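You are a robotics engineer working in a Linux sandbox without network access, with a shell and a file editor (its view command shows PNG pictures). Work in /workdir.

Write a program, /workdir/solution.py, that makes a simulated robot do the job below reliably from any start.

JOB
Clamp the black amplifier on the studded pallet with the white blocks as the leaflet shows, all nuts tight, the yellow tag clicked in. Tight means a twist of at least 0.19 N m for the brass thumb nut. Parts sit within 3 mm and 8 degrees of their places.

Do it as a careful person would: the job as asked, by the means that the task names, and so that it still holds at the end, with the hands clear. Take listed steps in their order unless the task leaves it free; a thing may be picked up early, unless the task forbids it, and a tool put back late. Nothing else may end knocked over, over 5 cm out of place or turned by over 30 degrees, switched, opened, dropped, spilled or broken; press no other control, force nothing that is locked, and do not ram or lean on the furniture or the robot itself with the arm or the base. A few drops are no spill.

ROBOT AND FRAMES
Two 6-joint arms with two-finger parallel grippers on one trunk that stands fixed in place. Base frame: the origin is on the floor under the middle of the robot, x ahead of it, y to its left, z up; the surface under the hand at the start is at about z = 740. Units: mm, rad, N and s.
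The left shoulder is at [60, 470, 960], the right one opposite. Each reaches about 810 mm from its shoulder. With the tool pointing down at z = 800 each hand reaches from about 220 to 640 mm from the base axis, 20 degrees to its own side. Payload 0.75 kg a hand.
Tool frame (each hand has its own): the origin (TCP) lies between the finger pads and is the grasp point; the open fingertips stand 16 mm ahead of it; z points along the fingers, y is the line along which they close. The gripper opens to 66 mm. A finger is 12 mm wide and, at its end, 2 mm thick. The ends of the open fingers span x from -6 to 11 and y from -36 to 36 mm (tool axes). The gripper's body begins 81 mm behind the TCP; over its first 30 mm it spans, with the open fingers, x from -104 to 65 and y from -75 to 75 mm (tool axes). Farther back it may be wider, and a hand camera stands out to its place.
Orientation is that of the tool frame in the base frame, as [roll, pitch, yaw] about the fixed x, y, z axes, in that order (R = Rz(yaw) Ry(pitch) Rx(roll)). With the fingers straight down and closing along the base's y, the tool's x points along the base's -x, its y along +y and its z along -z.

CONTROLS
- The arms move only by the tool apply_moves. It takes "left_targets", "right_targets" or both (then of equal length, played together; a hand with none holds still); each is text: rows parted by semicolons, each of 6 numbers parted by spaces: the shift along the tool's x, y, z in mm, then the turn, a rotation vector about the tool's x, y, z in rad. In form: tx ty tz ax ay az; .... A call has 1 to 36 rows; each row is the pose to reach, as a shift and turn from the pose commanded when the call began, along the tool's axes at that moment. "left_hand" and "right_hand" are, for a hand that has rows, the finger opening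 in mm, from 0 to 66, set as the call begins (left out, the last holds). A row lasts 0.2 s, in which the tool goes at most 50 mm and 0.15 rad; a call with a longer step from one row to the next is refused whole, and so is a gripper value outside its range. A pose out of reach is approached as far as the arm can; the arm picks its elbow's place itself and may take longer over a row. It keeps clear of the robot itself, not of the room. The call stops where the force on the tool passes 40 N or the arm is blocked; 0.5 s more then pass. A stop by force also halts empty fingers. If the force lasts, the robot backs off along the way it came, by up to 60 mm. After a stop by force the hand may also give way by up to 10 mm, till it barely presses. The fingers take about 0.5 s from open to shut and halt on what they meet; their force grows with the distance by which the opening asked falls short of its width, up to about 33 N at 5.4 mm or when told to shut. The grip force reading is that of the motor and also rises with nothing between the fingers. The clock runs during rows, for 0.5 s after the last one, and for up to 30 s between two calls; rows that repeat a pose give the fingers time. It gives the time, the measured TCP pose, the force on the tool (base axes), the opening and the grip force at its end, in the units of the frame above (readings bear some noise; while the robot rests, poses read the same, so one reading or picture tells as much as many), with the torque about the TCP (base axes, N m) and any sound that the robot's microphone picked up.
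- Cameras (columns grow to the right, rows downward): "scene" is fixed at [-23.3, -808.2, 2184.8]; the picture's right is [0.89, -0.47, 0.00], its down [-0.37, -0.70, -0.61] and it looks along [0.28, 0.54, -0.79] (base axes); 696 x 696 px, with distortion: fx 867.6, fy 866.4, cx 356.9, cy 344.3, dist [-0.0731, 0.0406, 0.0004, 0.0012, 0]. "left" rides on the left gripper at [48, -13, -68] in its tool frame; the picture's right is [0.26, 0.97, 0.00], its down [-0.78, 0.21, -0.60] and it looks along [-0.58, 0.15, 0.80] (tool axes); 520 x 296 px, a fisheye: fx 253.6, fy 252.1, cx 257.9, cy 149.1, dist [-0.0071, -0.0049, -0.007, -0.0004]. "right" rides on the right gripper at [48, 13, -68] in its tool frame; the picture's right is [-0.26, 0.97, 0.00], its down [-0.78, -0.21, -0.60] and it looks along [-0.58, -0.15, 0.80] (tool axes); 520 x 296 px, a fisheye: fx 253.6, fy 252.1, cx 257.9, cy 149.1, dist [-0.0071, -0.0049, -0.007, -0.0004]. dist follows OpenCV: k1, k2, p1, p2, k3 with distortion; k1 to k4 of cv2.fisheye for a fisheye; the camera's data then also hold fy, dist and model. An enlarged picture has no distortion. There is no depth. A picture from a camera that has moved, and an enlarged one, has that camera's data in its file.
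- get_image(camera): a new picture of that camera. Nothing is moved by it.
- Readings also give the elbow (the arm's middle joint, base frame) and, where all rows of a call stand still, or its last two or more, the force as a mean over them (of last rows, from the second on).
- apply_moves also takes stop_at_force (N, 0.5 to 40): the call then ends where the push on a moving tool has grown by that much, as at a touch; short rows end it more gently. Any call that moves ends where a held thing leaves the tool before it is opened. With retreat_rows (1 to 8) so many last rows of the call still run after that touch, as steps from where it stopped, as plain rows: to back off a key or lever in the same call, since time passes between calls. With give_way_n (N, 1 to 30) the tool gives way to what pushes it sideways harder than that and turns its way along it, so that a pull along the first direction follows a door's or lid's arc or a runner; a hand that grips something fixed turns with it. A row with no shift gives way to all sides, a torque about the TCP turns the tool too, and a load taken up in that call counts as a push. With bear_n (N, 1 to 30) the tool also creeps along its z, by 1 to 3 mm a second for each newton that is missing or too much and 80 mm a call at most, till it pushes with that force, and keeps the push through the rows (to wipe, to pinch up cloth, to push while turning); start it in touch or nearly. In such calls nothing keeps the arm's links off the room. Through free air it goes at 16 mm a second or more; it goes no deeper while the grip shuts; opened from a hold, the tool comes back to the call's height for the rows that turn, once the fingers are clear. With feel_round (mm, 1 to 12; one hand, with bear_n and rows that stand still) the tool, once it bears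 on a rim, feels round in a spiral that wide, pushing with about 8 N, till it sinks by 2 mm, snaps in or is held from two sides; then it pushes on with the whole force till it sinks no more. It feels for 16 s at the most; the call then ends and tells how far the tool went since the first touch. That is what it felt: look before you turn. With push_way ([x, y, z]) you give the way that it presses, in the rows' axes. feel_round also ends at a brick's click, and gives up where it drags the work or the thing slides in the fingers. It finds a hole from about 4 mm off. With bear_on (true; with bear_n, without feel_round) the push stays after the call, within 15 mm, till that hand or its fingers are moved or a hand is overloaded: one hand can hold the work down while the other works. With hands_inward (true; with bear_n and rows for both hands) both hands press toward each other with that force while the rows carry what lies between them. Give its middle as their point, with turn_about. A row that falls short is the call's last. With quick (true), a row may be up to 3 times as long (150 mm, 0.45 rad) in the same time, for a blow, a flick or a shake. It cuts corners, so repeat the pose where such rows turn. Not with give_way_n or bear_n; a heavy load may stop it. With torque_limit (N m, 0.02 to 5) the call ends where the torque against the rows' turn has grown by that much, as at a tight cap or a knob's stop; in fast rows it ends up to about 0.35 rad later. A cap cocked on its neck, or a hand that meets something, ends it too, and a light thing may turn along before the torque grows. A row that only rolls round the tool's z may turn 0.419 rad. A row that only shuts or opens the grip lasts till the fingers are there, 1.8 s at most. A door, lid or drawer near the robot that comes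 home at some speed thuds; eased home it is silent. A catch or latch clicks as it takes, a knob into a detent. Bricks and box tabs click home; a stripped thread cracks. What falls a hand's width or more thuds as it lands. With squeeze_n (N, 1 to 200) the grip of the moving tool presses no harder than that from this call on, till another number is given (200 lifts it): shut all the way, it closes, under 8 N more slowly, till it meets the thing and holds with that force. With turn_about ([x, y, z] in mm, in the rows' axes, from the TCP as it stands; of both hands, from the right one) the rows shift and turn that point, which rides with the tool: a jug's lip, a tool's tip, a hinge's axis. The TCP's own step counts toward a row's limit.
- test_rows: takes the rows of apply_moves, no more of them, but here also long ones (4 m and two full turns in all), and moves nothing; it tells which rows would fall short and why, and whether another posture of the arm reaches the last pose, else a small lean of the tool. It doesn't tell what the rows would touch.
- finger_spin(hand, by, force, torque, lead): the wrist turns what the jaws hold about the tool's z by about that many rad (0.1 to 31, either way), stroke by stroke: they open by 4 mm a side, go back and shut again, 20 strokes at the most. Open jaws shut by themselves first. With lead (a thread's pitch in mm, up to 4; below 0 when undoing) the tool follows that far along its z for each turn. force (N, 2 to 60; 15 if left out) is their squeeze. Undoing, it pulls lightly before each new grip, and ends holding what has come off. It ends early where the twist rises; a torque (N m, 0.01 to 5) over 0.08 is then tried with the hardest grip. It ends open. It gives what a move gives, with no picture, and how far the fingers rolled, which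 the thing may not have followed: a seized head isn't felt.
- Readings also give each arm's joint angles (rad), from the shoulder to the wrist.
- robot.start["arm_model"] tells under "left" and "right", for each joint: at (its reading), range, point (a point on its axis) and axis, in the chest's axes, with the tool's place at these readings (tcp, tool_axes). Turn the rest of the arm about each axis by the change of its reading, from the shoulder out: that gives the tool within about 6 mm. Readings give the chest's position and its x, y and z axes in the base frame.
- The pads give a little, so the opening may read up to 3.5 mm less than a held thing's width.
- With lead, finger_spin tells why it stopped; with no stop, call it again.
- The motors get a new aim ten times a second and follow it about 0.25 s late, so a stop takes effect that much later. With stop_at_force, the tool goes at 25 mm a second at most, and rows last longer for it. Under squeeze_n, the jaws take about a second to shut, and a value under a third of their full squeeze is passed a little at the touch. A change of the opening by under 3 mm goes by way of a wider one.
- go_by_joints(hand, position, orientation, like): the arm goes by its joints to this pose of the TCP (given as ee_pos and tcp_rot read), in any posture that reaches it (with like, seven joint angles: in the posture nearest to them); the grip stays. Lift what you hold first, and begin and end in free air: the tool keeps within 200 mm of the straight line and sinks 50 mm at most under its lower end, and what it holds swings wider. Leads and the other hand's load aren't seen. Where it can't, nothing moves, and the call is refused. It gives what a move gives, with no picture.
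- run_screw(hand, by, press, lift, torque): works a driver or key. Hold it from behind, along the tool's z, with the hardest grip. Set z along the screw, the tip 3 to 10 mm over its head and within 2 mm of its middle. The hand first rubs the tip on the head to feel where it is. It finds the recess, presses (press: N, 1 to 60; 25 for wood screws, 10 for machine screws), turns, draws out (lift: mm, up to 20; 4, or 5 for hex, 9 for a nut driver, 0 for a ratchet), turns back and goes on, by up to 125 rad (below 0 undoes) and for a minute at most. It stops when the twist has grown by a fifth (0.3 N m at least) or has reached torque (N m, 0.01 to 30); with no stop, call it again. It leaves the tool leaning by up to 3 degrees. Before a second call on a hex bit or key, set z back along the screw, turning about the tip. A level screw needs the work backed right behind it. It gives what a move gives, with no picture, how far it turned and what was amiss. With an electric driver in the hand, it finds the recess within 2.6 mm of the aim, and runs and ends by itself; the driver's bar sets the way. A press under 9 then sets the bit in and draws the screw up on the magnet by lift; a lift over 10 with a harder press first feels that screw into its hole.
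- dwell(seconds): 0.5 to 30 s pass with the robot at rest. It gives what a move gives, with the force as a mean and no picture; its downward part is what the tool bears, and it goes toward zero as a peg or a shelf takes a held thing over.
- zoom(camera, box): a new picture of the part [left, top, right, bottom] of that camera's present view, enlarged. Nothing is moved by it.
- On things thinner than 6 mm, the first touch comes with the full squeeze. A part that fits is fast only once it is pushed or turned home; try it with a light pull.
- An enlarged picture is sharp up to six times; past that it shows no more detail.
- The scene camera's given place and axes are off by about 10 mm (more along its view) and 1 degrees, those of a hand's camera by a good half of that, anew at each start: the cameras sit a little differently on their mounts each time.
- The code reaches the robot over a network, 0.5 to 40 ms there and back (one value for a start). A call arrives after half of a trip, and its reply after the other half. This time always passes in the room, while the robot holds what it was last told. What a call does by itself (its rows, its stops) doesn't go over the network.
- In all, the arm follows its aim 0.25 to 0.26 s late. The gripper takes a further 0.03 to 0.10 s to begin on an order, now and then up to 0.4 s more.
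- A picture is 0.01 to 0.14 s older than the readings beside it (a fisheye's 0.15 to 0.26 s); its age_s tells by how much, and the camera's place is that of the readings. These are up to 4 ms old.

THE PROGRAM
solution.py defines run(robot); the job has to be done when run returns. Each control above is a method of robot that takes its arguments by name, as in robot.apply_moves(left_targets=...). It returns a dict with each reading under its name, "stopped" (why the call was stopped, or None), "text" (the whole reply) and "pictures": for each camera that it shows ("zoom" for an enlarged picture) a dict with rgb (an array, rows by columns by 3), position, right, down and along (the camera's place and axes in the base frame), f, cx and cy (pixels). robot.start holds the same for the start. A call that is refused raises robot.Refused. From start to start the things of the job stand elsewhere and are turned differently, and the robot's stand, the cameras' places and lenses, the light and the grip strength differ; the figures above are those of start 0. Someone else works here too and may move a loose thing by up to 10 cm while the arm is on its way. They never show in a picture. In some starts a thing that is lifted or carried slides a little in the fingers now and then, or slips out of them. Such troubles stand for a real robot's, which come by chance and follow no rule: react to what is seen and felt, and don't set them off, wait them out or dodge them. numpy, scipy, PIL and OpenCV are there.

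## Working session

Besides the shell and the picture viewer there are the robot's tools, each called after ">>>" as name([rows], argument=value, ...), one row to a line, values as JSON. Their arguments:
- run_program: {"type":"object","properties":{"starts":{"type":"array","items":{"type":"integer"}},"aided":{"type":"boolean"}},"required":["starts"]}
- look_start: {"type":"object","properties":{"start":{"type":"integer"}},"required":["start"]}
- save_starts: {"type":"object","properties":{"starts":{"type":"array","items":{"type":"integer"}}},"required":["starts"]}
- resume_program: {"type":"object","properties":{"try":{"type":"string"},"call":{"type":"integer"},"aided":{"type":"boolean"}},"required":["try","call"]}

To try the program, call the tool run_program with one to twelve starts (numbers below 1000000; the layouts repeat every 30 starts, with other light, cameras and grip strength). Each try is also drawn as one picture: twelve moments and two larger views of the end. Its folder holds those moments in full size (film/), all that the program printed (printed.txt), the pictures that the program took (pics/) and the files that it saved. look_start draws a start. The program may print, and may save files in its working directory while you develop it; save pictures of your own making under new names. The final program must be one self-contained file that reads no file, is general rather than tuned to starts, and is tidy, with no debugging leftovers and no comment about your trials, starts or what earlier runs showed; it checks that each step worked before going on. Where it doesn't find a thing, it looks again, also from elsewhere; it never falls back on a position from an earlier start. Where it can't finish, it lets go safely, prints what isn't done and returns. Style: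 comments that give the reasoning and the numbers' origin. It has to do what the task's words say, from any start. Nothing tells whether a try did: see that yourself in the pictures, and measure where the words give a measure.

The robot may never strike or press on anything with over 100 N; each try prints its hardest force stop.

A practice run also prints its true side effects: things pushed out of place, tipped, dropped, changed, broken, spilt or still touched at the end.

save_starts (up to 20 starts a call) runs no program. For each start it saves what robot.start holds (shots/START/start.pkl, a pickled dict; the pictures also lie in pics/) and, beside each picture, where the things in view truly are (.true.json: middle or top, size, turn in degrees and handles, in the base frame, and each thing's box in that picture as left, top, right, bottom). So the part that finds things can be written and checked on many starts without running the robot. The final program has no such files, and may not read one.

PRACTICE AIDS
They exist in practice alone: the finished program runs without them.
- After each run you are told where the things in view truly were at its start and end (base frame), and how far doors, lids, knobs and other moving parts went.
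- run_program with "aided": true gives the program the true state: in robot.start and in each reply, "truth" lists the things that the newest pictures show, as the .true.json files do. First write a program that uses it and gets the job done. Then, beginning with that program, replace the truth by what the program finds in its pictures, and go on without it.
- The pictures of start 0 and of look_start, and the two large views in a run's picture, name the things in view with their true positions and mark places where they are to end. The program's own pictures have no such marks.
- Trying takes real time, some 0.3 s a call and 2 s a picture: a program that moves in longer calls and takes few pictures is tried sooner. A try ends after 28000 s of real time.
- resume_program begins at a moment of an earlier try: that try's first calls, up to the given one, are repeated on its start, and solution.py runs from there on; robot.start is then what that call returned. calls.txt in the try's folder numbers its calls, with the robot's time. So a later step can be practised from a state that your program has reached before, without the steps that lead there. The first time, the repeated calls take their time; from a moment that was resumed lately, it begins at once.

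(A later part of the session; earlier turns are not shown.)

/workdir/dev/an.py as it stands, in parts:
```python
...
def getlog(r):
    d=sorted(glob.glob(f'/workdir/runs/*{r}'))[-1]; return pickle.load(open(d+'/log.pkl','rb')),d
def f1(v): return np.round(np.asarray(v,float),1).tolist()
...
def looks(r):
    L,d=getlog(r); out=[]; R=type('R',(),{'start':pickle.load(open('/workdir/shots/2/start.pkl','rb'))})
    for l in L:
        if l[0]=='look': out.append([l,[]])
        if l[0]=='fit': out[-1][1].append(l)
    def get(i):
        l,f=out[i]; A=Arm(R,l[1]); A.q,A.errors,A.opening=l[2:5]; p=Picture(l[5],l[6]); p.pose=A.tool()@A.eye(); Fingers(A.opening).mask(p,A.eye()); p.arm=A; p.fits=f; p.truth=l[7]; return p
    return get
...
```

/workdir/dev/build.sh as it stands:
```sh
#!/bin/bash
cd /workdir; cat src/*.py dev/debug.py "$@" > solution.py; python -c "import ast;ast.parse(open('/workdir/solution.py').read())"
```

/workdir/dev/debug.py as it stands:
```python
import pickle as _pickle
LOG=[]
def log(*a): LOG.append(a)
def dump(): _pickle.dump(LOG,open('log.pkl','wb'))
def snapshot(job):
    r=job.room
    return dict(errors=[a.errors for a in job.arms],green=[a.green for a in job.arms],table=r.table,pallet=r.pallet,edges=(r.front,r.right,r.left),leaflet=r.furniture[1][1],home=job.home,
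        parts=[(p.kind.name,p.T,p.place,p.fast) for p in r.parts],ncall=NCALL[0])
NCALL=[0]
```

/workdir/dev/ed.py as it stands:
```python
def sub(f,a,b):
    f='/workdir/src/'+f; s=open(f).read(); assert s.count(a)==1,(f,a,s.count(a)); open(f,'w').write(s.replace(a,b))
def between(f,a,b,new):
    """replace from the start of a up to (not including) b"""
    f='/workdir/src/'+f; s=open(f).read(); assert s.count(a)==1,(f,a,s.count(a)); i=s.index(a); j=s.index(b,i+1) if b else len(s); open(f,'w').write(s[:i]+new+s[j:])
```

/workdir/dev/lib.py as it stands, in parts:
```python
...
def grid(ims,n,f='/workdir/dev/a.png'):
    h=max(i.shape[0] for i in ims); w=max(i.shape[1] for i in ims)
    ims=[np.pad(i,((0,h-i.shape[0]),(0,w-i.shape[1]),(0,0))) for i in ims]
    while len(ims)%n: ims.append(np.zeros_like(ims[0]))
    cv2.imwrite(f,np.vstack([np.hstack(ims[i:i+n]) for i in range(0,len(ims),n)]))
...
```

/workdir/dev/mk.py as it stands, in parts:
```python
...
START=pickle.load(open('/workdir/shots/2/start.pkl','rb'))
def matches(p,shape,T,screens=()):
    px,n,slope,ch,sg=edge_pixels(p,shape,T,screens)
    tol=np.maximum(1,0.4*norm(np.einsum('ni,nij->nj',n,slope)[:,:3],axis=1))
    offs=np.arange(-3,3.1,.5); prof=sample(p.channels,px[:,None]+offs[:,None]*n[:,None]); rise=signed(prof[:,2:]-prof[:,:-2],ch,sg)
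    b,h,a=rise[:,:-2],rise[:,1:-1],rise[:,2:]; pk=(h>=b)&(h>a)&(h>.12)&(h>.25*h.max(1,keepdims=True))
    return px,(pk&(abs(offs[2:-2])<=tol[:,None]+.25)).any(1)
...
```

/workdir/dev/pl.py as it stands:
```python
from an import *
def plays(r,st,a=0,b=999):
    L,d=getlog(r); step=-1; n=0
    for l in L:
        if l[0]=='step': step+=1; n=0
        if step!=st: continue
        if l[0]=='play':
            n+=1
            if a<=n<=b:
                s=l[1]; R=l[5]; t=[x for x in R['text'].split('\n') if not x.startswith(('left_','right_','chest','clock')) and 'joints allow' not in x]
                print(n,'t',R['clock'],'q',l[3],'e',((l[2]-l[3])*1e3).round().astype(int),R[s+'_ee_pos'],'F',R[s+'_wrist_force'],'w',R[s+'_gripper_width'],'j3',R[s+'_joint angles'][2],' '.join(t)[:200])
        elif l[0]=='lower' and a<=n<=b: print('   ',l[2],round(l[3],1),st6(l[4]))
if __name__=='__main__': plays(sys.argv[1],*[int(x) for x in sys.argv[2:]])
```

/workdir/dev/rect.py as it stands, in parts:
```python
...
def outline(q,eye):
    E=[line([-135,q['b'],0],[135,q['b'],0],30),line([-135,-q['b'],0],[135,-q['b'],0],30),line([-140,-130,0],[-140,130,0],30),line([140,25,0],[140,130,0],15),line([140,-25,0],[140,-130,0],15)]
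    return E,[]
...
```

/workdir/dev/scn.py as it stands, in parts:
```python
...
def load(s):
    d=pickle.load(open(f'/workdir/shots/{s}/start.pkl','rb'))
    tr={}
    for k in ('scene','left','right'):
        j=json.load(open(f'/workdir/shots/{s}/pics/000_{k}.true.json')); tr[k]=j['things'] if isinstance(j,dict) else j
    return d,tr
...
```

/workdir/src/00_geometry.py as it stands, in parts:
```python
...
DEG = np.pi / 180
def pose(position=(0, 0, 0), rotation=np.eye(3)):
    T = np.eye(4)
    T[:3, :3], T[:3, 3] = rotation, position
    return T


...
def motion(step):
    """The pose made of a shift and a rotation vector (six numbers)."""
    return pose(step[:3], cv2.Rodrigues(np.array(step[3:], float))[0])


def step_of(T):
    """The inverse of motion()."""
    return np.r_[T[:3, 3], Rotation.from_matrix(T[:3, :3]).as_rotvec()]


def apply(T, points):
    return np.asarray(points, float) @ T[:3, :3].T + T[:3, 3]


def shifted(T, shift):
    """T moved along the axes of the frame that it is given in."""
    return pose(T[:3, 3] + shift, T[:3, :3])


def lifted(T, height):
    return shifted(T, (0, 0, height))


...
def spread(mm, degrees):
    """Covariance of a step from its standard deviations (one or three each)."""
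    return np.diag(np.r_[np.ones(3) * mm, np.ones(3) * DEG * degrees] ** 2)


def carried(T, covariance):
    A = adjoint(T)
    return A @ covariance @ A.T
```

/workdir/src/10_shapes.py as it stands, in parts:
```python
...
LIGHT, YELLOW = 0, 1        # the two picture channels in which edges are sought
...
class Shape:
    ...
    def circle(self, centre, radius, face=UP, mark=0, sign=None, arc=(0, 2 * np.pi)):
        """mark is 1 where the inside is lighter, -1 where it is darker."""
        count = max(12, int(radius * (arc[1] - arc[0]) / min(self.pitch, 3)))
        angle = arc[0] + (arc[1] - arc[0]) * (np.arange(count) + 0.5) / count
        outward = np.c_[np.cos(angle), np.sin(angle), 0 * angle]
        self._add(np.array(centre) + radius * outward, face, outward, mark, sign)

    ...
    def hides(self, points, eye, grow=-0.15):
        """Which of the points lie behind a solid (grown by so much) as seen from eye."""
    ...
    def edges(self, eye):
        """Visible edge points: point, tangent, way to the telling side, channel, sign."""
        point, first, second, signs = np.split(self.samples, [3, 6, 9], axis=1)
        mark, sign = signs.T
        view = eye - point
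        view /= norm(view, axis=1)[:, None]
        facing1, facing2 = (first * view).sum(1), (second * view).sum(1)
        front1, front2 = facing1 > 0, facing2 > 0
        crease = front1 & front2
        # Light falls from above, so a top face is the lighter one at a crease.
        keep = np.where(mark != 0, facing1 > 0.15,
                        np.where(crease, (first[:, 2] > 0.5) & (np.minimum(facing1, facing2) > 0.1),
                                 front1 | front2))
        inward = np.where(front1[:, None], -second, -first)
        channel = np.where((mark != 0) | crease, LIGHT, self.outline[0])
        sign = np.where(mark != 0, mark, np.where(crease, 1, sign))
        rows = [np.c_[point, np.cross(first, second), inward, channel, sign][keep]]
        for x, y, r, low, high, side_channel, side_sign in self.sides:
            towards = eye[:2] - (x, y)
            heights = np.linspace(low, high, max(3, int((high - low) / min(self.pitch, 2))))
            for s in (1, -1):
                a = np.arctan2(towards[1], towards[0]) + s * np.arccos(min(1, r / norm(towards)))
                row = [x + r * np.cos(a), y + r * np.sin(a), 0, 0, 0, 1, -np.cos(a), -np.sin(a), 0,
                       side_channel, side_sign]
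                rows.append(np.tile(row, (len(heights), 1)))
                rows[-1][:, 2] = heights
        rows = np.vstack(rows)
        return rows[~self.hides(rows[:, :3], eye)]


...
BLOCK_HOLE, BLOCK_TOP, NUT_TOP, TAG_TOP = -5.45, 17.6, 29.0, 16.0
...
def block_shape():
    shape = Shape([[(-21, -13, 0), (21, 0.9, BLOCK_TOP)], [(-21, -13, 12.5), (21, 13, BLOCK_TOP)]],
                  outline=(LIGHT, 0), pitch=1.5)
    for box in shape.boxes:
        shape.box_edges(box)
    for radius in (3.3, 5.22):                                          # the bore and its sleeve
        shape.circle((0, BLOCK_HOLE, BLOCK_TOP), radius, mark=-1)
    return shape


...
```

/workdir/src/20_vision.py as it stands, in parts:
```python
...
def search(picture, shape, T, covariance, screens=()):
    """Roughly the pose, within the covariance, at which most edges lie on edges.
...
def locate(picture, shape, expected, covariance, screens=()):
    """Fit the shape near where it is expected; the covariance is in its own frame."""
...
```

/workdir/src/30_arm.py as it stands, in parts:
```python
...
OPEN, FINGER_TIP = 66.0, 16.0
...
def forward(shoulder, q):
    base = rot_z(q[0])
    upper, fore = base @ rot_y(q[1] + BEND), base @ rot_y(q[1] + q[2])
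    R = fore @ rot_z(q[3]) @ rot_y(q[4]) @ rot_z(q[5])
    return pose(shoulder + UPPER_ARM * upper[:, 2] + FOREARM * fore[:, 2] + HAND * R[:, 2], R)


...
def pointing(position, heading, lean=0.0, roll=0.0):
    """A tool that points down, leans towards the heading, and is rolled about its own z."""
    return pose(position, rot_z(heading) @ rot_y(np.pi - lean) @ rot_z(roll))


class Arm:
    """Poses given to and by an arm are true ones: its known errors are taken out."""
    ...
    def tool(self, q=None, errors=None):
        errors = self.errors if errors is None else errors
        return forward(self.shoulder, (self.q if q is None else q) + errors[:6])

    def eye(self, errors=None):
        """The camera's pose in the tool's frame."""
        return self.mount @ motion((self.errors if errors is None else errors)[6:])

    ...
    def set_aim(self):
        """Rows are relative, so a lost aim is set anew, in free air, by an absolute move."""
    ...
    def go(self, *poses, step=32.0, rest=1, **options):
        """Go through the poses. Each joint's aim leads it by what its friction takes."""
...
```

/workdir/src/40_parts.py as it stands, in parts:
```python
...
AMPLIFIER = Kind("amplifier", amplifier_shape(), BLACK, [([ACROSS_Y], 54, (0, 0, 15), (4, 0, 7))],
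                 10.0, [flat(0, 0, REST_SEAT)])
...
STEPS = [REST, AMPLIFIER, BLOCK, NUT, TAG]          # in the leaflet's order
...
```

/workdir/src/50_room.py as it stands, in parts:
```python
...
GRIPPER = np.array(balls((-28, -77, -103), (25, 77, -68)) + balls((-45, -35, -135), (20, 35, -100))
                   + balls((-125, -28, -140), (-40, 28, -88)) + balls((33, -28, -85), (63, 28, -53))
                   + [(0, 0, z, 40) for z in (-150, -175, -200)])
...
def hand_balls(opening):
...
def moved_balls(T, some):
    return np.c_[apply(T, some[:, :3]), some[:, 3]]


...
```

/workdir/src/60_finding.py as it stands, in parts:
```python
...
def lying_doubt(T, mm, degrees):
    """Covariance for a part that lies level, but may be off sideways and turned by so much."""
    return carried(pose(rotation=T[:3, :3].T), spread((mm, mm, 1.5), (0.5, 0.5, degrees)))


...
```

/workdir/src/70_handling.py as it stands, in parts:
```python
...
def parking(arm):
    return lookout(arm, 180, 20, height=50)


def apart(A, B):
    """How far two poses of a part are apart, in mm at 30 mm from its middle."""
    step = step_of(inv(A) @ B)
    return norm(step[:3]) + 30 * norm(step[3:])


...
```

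View /workdir/dev/a.png

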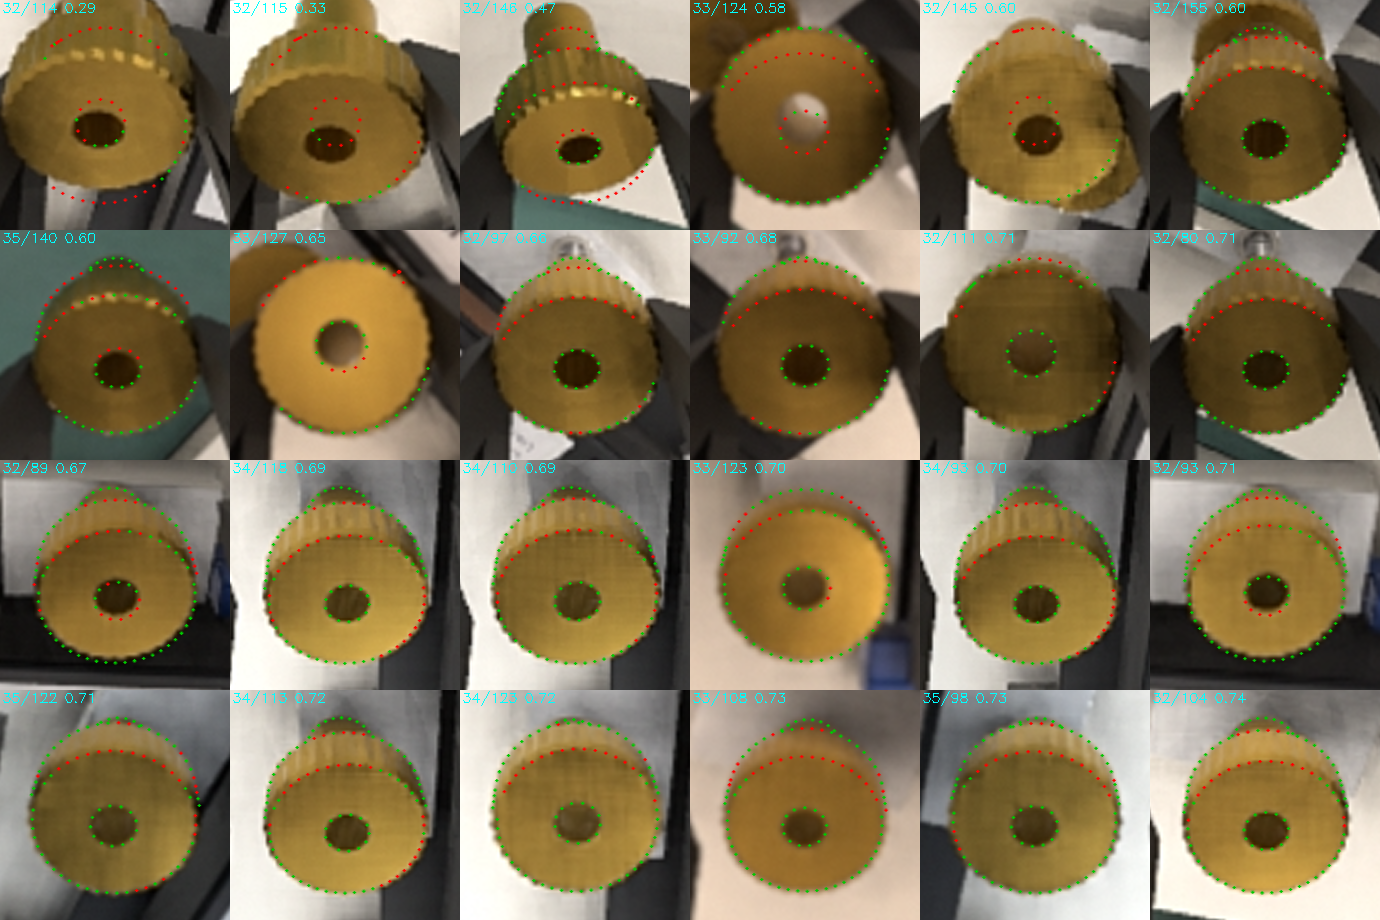

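```bash
cd /workdir/dev; python - <<'E'
from ed import *
f='10_shapes.py'
between(f,'        # Light falls from above','        for x, y, r, low, high, side_channel','''        keep = np.where(mark != 0, facing1 > 0.15, np.where(crease, np.minimum(facing1, facing2) > 0.1, front1 | front2))
        inward = np.where(front1[:, None], -second, -first)
        channel = np.where((mark != 0) | crease, LIGHT, self.outline[0])
        # Which side is the lighter one isn't known at a crease, nor where the thing lies before itself.
        before_itself = self.hides(point - 0.5 * inward, point - 300 * view)
        sign = np.where(mark != 0, np.where(abs(mark) == 1, mark, 0), np.where(crease | before_itself, 0, sign))
        rows = [np.c_[point, np.cross(first, second), inward, channel, sign][keep]]
''')
sub(f,'"""mark is 1 where the inside is lighter, -1 where it is darker."""','"""mark is 1 where the inside is lighter, -1 where it is darker, 2 where it may be either."""')
sub(f,'''    for radius in (3.3, 5.22):                                          # the bore and its sleeve
        shape.circle((0, BLOCK_HOLE, BLOCK_TOP), radius, mark=-1)
''','''    shape.circle((0, BLOCK_HOLE, BLOCK_TOP), 3.3, mark=-1)              # the bore
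    shape.circle((0, BLOCK_HOLE, BLOCK_TOP), 5.22, mark=2)              # its shiny sleeve
''')
E
cat > t36.py <<'E'
from mk import *
C=pickle.load(open('cases.pkl','rb')); G={}; rng=np.random.default_rng(0); KN={k.name:k for k in STEPS}
F={}
for c in C:
    if c['share']<0.45 or (c['tag']=='pallet' and 'nut' in c['kind'] and rng.random()<.7) or c['tag']=='table' and rng.random()<.5: c['share']=-1; continue
    if c['run'] not in G: G={c['run']:looks(c['run'])}
    p=G[c['run']](c['look']); k=KN[c['kind']]
    if c['tag']=='held': cov=carried(inv(p.arm.eye()@c['expected']),spread((2,1,2),(1.5,3,2)))
    else: cov=lying_doubt(p.pose@c['expected'],2,3)
    f=locate(p,k.shape,c['expected'],cov); c['old']=c['share']; c['share']=f.share; c['T']=f.T
    g=locate(p,k.shape,c['expected']@motion(np.r_[rng.choice([-1,1],2)*rng.uniform(8,20,2),0,0,0,rng.uniform(-1,1)]),cov)
    if apart(g.T,f.T)>5 and g.matched>25: F.setdefault((c['kind'],c['tag']),[]).append(g.share)
C=[c for c in C if c['share']>=0]
pickle.dump(C,open('cases2.pkl','wb'))
for k in sorted(set((c['kind'],c['tag']) for c in C)):
    s=np.array([(c['old'],c['share']) for c in C if (c['kind'],c['tag'])==k]); print(k,len(s),'old',np.percentile(s[:,0],[0,10,25,50]),'new',np.percentile(s[:,1],[0,10,25,50]),'false',np.percentile(F.get(k,[0]),[50,90,100]))
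E
time python t36.py
```

```text
('amplifier', 'held') 10 old [0.72 0.75 0.8  0.85] new [0.78 0.78 0.82 0.87] false [0.26 0.42 0.51]
('amplifier', 'pallet') 6 old [0.72 0.73 0.75 0.8 ] new [0.78 0.78 0.79 0.79] false [0.24 0.28 0.29]
('amplifier', 'table') 20 old [0.79 0.82 0.85 0.89] new [0.82 0.84 0.86 0.9 ] false [0.24 0.61 0.66]
('blue rest', 'held') 13 old [0.79 0.81 0.84 0.86] new [0.84 0.84 0.85 0.88] false [0.16 0.24 0.29]
('blue rest', 'pallet') 24 old [0.86 0.9  0.91 0.93] new [0.77 0.89 0.91 0.94] false [0.2  0.55 0.62]
('blue rest', 'table') 16 old [0.9  0.92 0.96 0.97] new [0.9  0.94 0.96 0.98] false [0.18 0.22 0.25]
('thumb nut', 'held') 33 old [0.47 0.58 0.63 0.71] new [0.51 0.59 0.73 0.81] false [0.53 0.69 0.73]
('thumb nut', 'pallet') 56 old [0.46 0.6  0.7  0.74] new [0.39 0.62 0.78 0.83] false [0.6  0.87 0.89]
('thumb nut', 'table') 35 old [0.55 0.7  0.75 0.8 ] new [0.56 0.63 0.68 0.82] false [0.43 0.81 0.92]
('white block', 'held') 45 old [0.53 0.64 0.73 0.87] new [0.58 0.8  0.9  0.95] false [0.3  0.5  0.72]
('white block', 'pallet') 41 old [0.55 0.6  0.79 0.92] new [0.35 0.58 0.69 0.76] false [0.31 0.54 0.6 ]
('white block', 'table') 44 old [0.69 0.83 0.88 0.94] new [0.48 0.83 0.88 0.93] false [0.19 0.42 0.48]
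('yellow tag', 'table') 1 old [1. 1. 1. 1.] new [0.92 0.92 0.92 0.92] false [0.85 0.85 0.85]
real	1m27.102s
user	1m26.278s
sys	0m1.770s
```

```bash
cd /workdir/dev; python pl.py start33 7 14 24 | cut -c1-250; python an.py start34 5 5 | cut -c1-200; python an.py pic 021_start33 80 81 82 84; cp a.png b.png;  python an.py pic 021_start34 65 66 67 68; python -c "
import cv2,numpy as np
a,b=cv2.imread('a.png'),cv2.imread('b.png'); cv2.imwrite('a.png',np.vstack([b[:444],a[:444]]))"
```

```text
14 t 645.2 q [ 1.24  0.55  1.72 -0.58  0.74 -1.56] e [ -7 -10   1   1  -3  -4] [282.8, -41.7, 810.2] F [0.4, 1.4, 1.9] w 41.2 j3 0.0 
15 t 647.3 q [ 1.24  0.57  1.72 -0.59  0.72 -1.54] e [-3 -8 -2 -5 -4  8] [282.7, -41.8, 801.6] F [0.7, -0.7, 2.2] w 41.2 j3 0.0 
    entry 25.8 [0.3, 0.3, -25.8, 0.1, -0.1, 0.0]
16 t 648.9 q [ 1.24  0.59  1.72 -0.6   0.7  -1.51] e [ -2  31  -5 -26 -40  31] [282.5, -41.1, 790.6] F [0.5, 1.0, 2.3] w 41.2 j3 0.0 right hand out of reach, approached as far as the arm can: row 5 (row 5: the arm would meet the robot's body; short b
    home 15.5 [-0.2, 0.3, -15.5, -0.0, 0.0, 0.5]
17 t 661.4 q [ 1.24  0.6   1.72 -0.61  0.7  -1.51] e [  0 -26  -8   4   5  -5] [282.7, -41.1, 788.5] F [0.8, -0.4, 5.5] w 41.2 j3 0.0 right hand out of reach, approached as far as the arm can: row 1, 2, 3 (row 1: the arm would meet the robot's body; 
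    felt home 12.9 [-0.3, 0.2, -12.9, -0.0, 0.0, 0.5]
18 t 662.1 q [ 1.24  0.6   1.72 -0.61  0.7  -1.51] e [ 0 -3  6 20  1  0] [282.7, -41.1, 788.4] F [1.1, 0.0, 3.9] w 41.2 j3 0.0 right hand out of reach, approached as far as the arm can: row 1 (row 1: the arm would meet the robot's body; short by 17.0
    pressed home 12.9 [-0.3, 0.2, -12.9, -0.0, 0.0, 0.5]
19 t 664.3 q [ 1.24  0.54  1.72 -0.56  0.76 -1.57] e [  0 -41 -22  -1  10   1] [281.5, -44.5, 813.0] F [0.4, 0.9, -4.0] w 41.2 j3 0.0 
20 t 666.5 q [ 1.24  0.53  1.72 -0.56  0.77 -1.57] e [  1 -32 -13   0  -4  -9] [283.0, -42.8, 819.2] F [-0.2, -0.1, -1.7] w 41.2 j3 0.0 
21 t 668.0 q [ 1.24  0.54  1.72 -0.55  0.75 -1.59] e [-5 -8 -3 -3 -5  0] [282.0, -41.7, 812.6] F [-1.3, -2.7, 0.3] w 41.2 j3 0.0 
22 t 669.1 q [ 1.24  0.55  1.72 -0.55  0.74 -1.58] e [-4 -8 -3 -2 -2  5] [283.0, -41.4, 812.4] F [-0.2, 0.1, 1.1] w 41.2 j3 0.0 
23 t 671.2 q [ 1.24  0.57  1.72 -0.56  0.73 -1.56] e [  4 -11   1   1  -5  -1] [283.3, -41.5, 802.2] F [0.8, -1.0, 1.2] w 41.2 j3 0.0 
    entry 25.8 [-0.8, -0.1, -25.8, -0.0, 0.1, 0.3]
24 t 672.8 q [ 1.24  0.6   1.72 -0.58  0.7  -1.53] e [  2  22   0 -15 -31  18] [282.0, -41.5, 788.0] F [0.0, -0.4, 1.2] w 41.2 j3 0.0 right hand out of reach, approached as far as the arm can: row 5 (row 5: the arm would meet the robot's body; short 
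    home 12.0 [-0.2, -0.4, -12.0, -0.1, 0.2, 0.4]
cal [426.4, -107.7, 751.6] 93 22

#5 t=420 call 199 parts 12 amplifier right [346.2, 140.2]->[426.5, -106.7] lean 30 last  [63] amp0.94 [64] amp0.93 [65] amp0.85 pal1.00
     entry h=5.1 [0.2, -0.6, -5.1, -0.1, -0.2, 0.1]
     home h=5.2 [-1.0, -1.6, -5.2, -0.3, 0.4, 0.3] {the right tool went since the first touch: [-1.0, 0.2, -0.7]}
     felt home h=4.5 [-0.4, -1.3, -4.5, 0.2, 1.1, 2.1]
     pressed home h=3.8 [0.0, -1.1, -3.8, 0.2, 0.9, 2.0] [66] amp0.86 pal1.00 [67] amp0.90 pal1.00
     entry h=4.8 [-0.3, 0.6, -4.8, -0.0, 0.1, 0.1]
     home h=4.5 [-2.6, -0.5, -4.5, -0.3, 0.4, 0.3] {the right tool went since the first touch: [1.0, -0.6, -0.7]}
     felt home h=3.9 [-3.8, 0.0, -3.9, -1.0, 0.3, -1.0]
     pressed home h=3.6 [-3.0, 1.7, -3.6, -1.1, 0.3, -0.4] [68] amp0.76 pal0.98
     entry h=5.8 [-0.4, 0.1, -5.8, -0.5, -0.1, 0.5]
     home h=5.0 [-2.2, -0.4, -5.0, -0.2, 0.3, 0.5] {the right tool went since the first touch: [3.0, 0.7, -1.2]}
     felt home h=3.2 [-5.3, -0.6, -3.2, -0.5, 0.4, 0.3]
     pressed home h=-0.8 [-3.7, -0.2, 0.8, -0.7, -0.4, 0.3] [69] pal0.92 amp0.81
     fitted [-0.3, -0.1, 0.3, -0.5, -0.7, -0.8] 0.81
```

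View /workdir/dev/a.png

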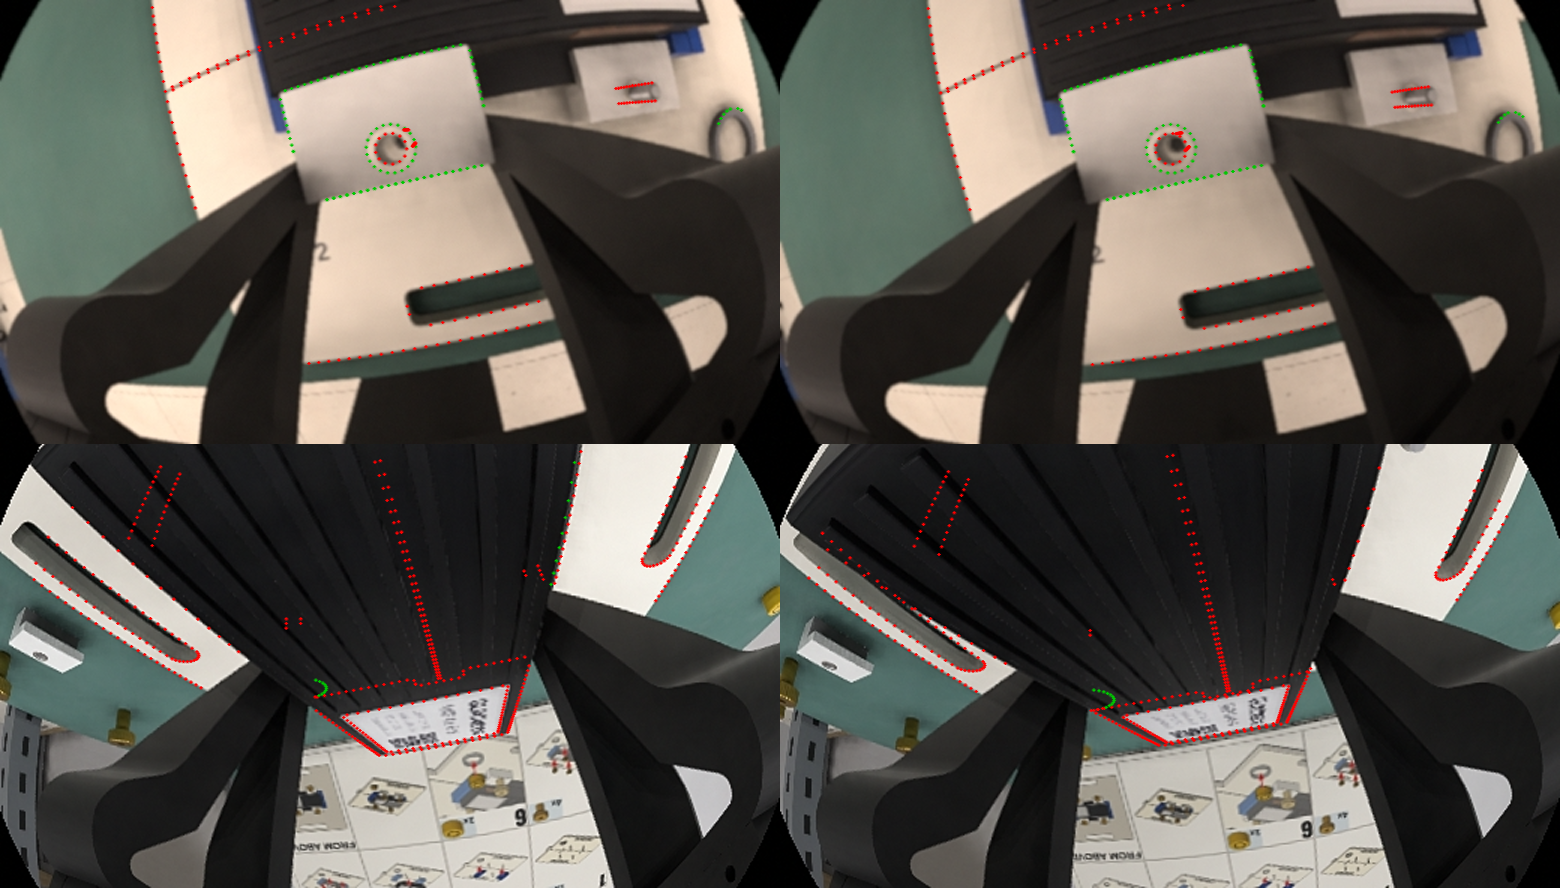

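View /workdir/start0/pics/000_scene.png

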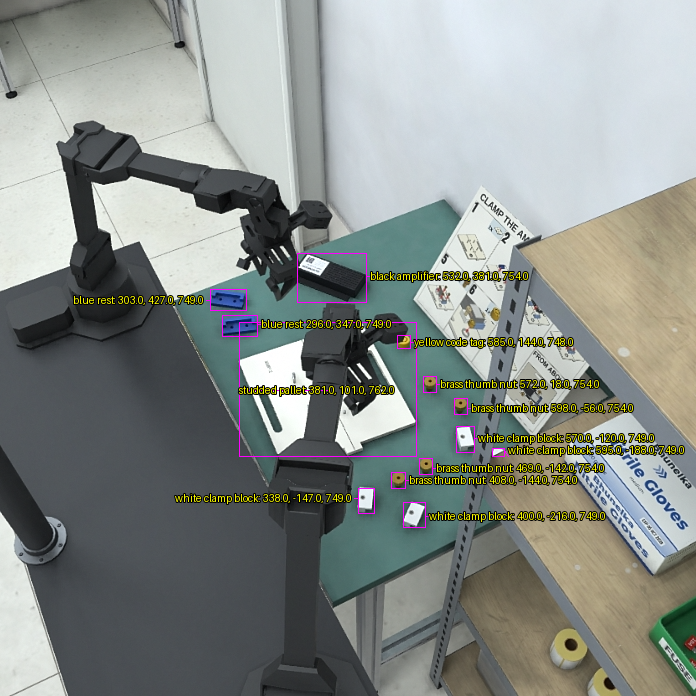

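```bash
cd /workdir; cat > dev/e41.py <<'E'
def run(robot):
    arm=Arm(robot,'right'); left=Arm(robot,'left')
    for a in (left,arm):
        a.set_aim(); a.go(shifted(a.tool(), (min(0, 230 - a.tool()[0, 3]), 0, 0)), parking(a), opening=OPEN)
    arm.go(pointing((230,-150,1050),1.0),opening=30,rest=3)
    back=inv(forward(arm.shoulder,arm.aim))
    def probe(tag,*Ts):
        rows=";".join(" ".join(f"{v:.5f}" for v in step_of(back@T)) for T in Ts)
        try: t=robot.test_rows(right_targets=rows)['text']
        except robot.Refused as e: t='REF '+str(e)
        log('probe',tag,Ts,t)
    # top of the board, with leans
    for roll,name in ((0,'a'),(np.pi*0.9,'b'),(np.pi/2,'c')):
        for lean in (0,20,30,35,40,45,50,55,60):
            T=pointing((60,-20,1000),np.pi/2,lean*DEG,roll)
            probe((name,lean),pointing((150,-60,1020),1.3,lean*DEG/2,roll/2),T,*[lifted(T,-z) for z in range(50,251,50)])
    # front edge
    for y in (-300,-100,50):
        for z in (760,790):
            for roll in (0,1.57,-1.57,2.8):
                T=pointing((380,y,z),0.6,0,roll)
                probe(('front',y,z,roll),pointing((330,y,950),0.6,0,roll/2),T,*[shifted(T,(-x,0,0)) for x in range(50,251,50)])
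    dump()
E
dev/build.sh dev/e41.py
```

```text
(no output)
```

>>> run_program(starts=[32], aided=true)

```text
start 32: the program ran to its end; ended at 16 s after 56 calls; force stops 0; side effects: none; picture: runs/022_start32/film.png
truly, at the start (base frame, mm): studded pallet middle [397.0, -7.0, 762.0], turned -90.0 degrees; blue rest middle [292.0, 278.0, 749.0], turned 146.0 degrees; blue rest middle [317.0, 181.0, 749.0], turned 101.0 degrees; black amplifier middle [466.0, 308.0, 754.0], turned 42.0 degrees; white clamp block middle [453.0, -276.0, 749.0], turned 169.0 degrees; white clamp block middle [346.0, -223.0, 749.0], turned 97.0 degrees; white clamp block middle [583.0, -273.0, 749.0], turned -134.0 degrees; white clamp block middle [292.0, -251.0, 749.0], turned -12.0 degrees; brass thumb nut middle [403.0, -338.0, 754.0], turned 143.0 degrees; brass thumb nut middle [525.0, -195.0, 754.0], turned -129.0 degrees; brass thumb nut middle [661.0, -261.0, 754.0], turned -133.0 degrees; brass thumb nut middle [464.0, -204.0, 754.0], turned 133.0 degrees; yellow code tag middle [578.0, 117.0, 748.0], turned 179.0 degrees
truly, at the end (base frame, mm): studded pallet middle [397.0, -7.0, 762.0], turned -90.0 degrees; blue rest middle [292.0, 278.0, 749.0], turned 146.0 degrees; blue rest middle [317.0, 181.0, 749.0], turned 101.0 degrees; black amplifier middle [466.0, 308.0, 754.0], turned 42.0 degrees; white clamp block middle [453.0, -276.0, 749.0], turned 169.0 degrees; white clamp block middle [346.0, -223.0, 749.0], turned 97.0 degrees; white clamp block middle [583.0, -273.0, 749.0], turned -134.0 degrees; white clamp block middle [292.0, -251.0, 749.0], turned -12.0 degrees; brass thumb nut middle [403.0, -338.0, 754.0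], turned 143.0 degrees; brass thumb nut middle [525.0, -195.0, 754.0], turned -129.0 degrees; brass thumb nut middle [661.0, -261.0, 754.0], turned -133.0 degrees; brass thumb nut middle [464.0, -204.0, 754.0], turned 133.0 degrees; yellow code tag middle [578.0, 117.0, 748.0], turned 179.0 degrees
```

```bash
cd /workdir/dev; cat > t37.py <<'E'
from an import *
import re
L,d=getlog('start32'); P=[l for l in L if l[0]=='probe']
print(P[0][3][:500])
for l in P:
    m=re.search(r"row (\d+): ([^;]*); short by ([\d.]+) mm and ([\d.]+)",l[3])
    if not m: print(l[1],l[3][:80]); continue
    i=int(m.group(1))-1; A,B=l[2][max(i-1,0)],l[2][i]; w=(A-B)[:3,3]; T=shifted(B,float(m.group(3))*w/max(norm(w),1e-9))
    b=moved_balls(T,hand_balls(30)); low=b[:,2]-b[:,3]
    if l[1][0]=='front':
        k=low<850; print(l[1],i,m.group(2)[-12:],f1(T[:3,3]),'min x',f1((b[k,0]-b[k,3]).min()))
    else: print(l[1],i,m.group(2)[-12:],f1(T[:3,3]),'tip',f1(low[:-len(GRIPPER)].min()),'gripper',f1(low[-len(GRIPPER):].min()))
E
python t37.py
```

```text
right hand would fall short: row 5, 6, 7 (row 5: the arm would meet the robot's body; short by 4.0 mm and 0.0 rad; no clear posture reaches the last pose from here)
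('a', 0) 4 robot's body [60.0, -20.0, 854.0] tip 838.0 gripper 899.0
('a', 20) 4 robot's body [60.0, -20.0, 856.0] tip 838.3 gripper 878.5
('a', 30) 4 robot's body [60.0, -20.0, 856.0] tip 838.2 gripper 865.3
('a', 35) 4 robot's body [60.0, -20.0, 856.0] tip 838.4 gripper 858.4
('a', 40) 4 robot's body [60.0, -20.0, 856.0] tip 838.7 gripper 851.4
('a', 45) 4 robot's body [60.0, -20.0, 856.0] tip 839.1 gripper 844.2
('a', 50) 4 robot's body [60.0, -20.0, 855.0] tip 838.7 gripper 836.1
('a', 55) 4 robot's body [60.0, -20.0, 855.0] tip 839.4 gripper 828.9
('a', 60) 4 robot's body [60.0, -20.0, 854.0] tip 839.2 gripper 820.9
('b', 0) 5 robot's body [60.0, -20.0, 853.0] tip 837.0 gripper 898.0
('b', 20) 4 robot's body [60.0, -20.0, 855.0] tip 837.5 gripper 889.0
('b', 30) 4 robot's body [60.0, -20.0, 855.0] tip 837.6 gripper 863.4
('b', 35) 4 robot's body [60.0, -20.0, 855.0] tip 837.8 gripper 850.3
('b', 40) 4 robot's body [60.0, -20.0, 855.0] tip 838.2 gripper 837.0
('b', 45) 4 robot's body [60.0, -20.0, 855.0] tip 838.7 gripper 823.8
('b', 50) 4 robot's body [60.0, -20.0, 855.0] tip 839.3 gripper 810.7
('b', 55) 4 robot's body [60.0, -20.0, 866.0] tip 851.0 gripper 808.9
('b', 60) 1 this posture [66.3, -22.8, 1001.4] tip 987.0 gripper 931.7
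('c', 0) 4 robot's body [60.0, -20.0, 854.0] tip 838.0 gripper 899.0
('c', 20) 4 robot's body [60.0, -20.0, 859.0] tip 838.1 gripper 890.8
('c', 30) 4 robot's body [60.0, -20.0, 860.0] tip 837.6 gripper 875.3
('c', 35) 4 robot's body [60.0, -20.0, 861.0] tip 838.1 gripper 867.7
('c', 40) 4 robot's body [60.0, -20.0, 861.0] tip 837.7 gripper 858.9
('c', 45) 4 robot's body [60.0, -20.0, 861.0] tip 837.6 gripper 849.9
('c', 50) 4 robot's body [60.0, -20.0, 861.0] tip 837.6 gripper 841.0
('c', 55) 4 robot's body [60.0, -20.0, 860.0] tip 836.8 gripper 831.1
('c', 60) 1 this posture [66.3, -22.8, 1001.4] tip 976.1 gripper 963.6
('front', -300, 760, 0) 4 robot's body [234.0, -300.0, 760.0] min x 161.3
('front', -300, 760, 1.57) 4 robot's body [249.0, -300.0, 760.0] min x 166.5
('front', -300, 760, -1.57) 4 robot's body [249.0, -300.0, 760.0] min x 150.5
('front', -300, 760, 2.8) 1 he shoulder) [374.9, -300.0, 779.3] min x 291.4
('front', -300, 790, 0) 5 robot's body [222.0, -300.0, 790.0] min x 149.3
('front', -300, 790, 1.57) 5 robot's body [227.0, -300.0, 790.0] min x 163.4
('front', -300, 790, -1.57) 5 robot's body [224.0, -300.0, 790.0] min x 164.1
('front', -300, 790, 2.8) 1 he shoulder) [374.9, -300.0, 806.2] min x 321.5
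('front', -100, 760, 0) 4 robot's body [234.0, -100.0, 760.0] min x 161.3
('front', -100, 760, 1.57) 4 robot's body [249.0, -100.0, 760.0] min x 166.5
('front', -100, 760, -1.57) 4 robot's body [250.0, -100.0, 760.0] min x 151.5
('front', -100, 760, 2.8) 1 he shoulder) [378.5, -100.0, 765.8] min x 277.4
('front', -100, 790, 0) 5 robot's body [222.0, -100.0, 790.0] min x 149.3
('front', -100, 790, 1.57) 5 robot's body [227.0, -100.0, 790.0] min x 163.4
('front', -100, 790, -1.57) 5 robot's body [225.0, -100.0, 790.0] min x 165.1
('front', -100, 790, 2.8) 1 he shoulder) [378.5, -100.0, 794.8] min x 318.8Traceback (most recent call last):
  File "/workdir/dev/t37.py", line 11, in <module>
    k=low<850; print(l[1],i,m.group(2)[-12:],f1(T[:3,3]),'min x',f1((b[k,0]-b[k,3]).min()))
                                                                    ~~~~~~~~~~~~~~~~~~~^^
    return umr_minimum(a, axis, None, out, keepdims, initial, where)
ValueError: zero-size array to reduction operation minimum which has no identity
```

```bash
cd /workdir/dev
cat > t38.py <<'E'
from mk import *
for r in sys.argv[1:]:
    L,d=getlog(r); nl=-1; line=''; held=None; P=[]; step=-1
    for l in L:
        if l[0]=='step': step+=1
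        if l[0]=='look':
            nl+=1; cur=l; A=Arm(type('R',(),{'start':START}),cur[1]); A.q,A.errors=cur[2:4]; C=A.tool()@A.eye(); got={}
        if l[0]=='fit' and step>=0 and cur[7] and l[3]>0.62*l[4] and cur[5].get('model'):
            name=(l[1] or ['pallet'])[0]; W=C@l[2]
            if name=='pallet': c=apply(W,(6.75,0,10))
            elif name=='amplifier': c=apply(W,(0,0,13.4))
            else: continue
            t=[t for t in cur[7] if name in t['name']]
            if not t: continue
            e=c-t[0]['centre']; got[name]=e
            if name=='pallet':
                P.append(np.r_[cur[1]=='left',e])
                if 'amplifier' in got and step<7: line+=f"\n  [{nl}] w{cur[4]:.0f} pal{f1(e)} n{l[4]} amp{f1(got['amplifier'])} prior {f1(prior-t2)}"
            else: prior=apply(C@l[5],(0,0,13.4)); t2=np.array(t[0]['centre'])
    P=np.array(P); print(r,*[f"mean{f1(P[P[:,0]==s,1:].mean(0))} sd{f1(P[P[:,0]==s,1:].std(0))}" for s in (0,1) if (P[:,0]==s).any()],line)
E
python t38.py 021_start3{2,3,4,5,6,7}
```

```text
021_start32 mean[-0.4, -0.8, -0.3] sd[0.5, 0.6, 0.4] mean[-0.8, -1.1, -0.4] sd[0.4, 0.6, 0.3] 
  [56] w54 pal[-0.5, -0.7, 0.2] n103 amp[-0.2, -3.2, -0.8] prior [-0.5, -3.1, -1.4]
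021_start33 mean[-6.6, -3.0, -0.4] sd[1.3, 4.4, 0.7] mean[-6.9, -2.7, -0.7] sd[0.1, 0.3, 0.2] 
  [61] w54 pal[-6.8, -2.4, -0.5] n132 amp[-6.6, -6.2, -0.7] prior [-8.4, -6.3, -1.2]
021_start34 mean[1.5, -1.7, -0.1] sd[2.5, 1.1, 0.4] 
  [65] w54 pal[1.7, -0.8, 0.4] n126 amp[5.5, -1.4, 0.4] prior [5.1, -2.1, 0.1]
  [66] w54 pal[2.0, 0.1, 0.1] n105 amp[4.4, -0.8, -0.2] prior [5.9, -0.9, -1.5]
  [67] w54 pal[1.8, 0.5, 0.6] n101 amp[4.4, -0.1, 0.5] prior [3.7, 0.0, 0.6]
  [68] w54 pal[1.4, 0.5, -0.1] n66 amp[6.2, -1.1, -0.9] prior [3.8, -1.1, -1.4]
021_start35 mean[0.7, -3.7, -0.5] sd[0.3, 0.6, 0.4] mean[1.1, -3.6, -0.3] sd[0.6, 0.8, 0.4] 
  [60] w54 pal[0.9, -3.3, -0.4] n100 amp[1.3, -3.1, -1.9] prior [1.6, -3.5, -2.1]
021_start36 mean[-7.1, 5.2, -0.7] sd[1.2, 1.3, 1.0] mean[-8.3, 6.0, -0.1] sd[0.4, 0.6, 0.4] 
  [61] w54 pal[-8.6, 6.2, -0.3] n113 amp[-8.3, 4.3, -0.8] prior [-8.9, 4.1, -2.3]
021_start37 mean[10.3, 5.1, 0.2] sd[0.8, 0.9, 0.6] mean[10.2, 4.7, 0.8] sd[0.5, 0.8, 0.5] 
  [65] w54 pal[10.2, 3.8, 1.2] n107 amp[10.9, 1.8, 0.7] prior [11.4, 2.8, 0.3]
```

```bash
cd /workdir/dev; cat > t39.py <<'E'
from mk import *
ims=[]
for r,n in (('021_start32',55),('021_start32',56),('021_start33',60),('021_start34',64),('021_start35',59),('021_start37',64)):
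    p=looks(r)(n); f=[f for f in p.fits if f[1]==['amplifier']][0]
    print([t['size'] for t in p.truth if 'ampl' in t['name']])
    im=cv2.resize(np.uint8(255*(p.rgb[:,:,::-1]/255.)**.55),None,fx=1.9,fy=1.9,interpolation=cv2.INTER_CUBIC)
    px,ok=matches(p,AMPLIFIER.shape,f[2])
    for q,o in zip(px,ok): cv2.circle(im,tuple(np.int32(((q+.5)*1.9-.5)*16)),16,(0,200,0) if o else (0,0,255),-1,cv2.LINE_AA,4)
    ims.append(im[:,240:750])
grid(ims,3)
E
python t39.py
```

```text
[[150.0, 84.0, 28.0]]
[[150.0, 84.0, 28.0]]
[[150.0, 84.0, 28.0]]
[[150.0, 84.0, 28.0]]
[[150.0, 84.0, 28.0]]
[[150.0, 84.0, 28.0]]
```

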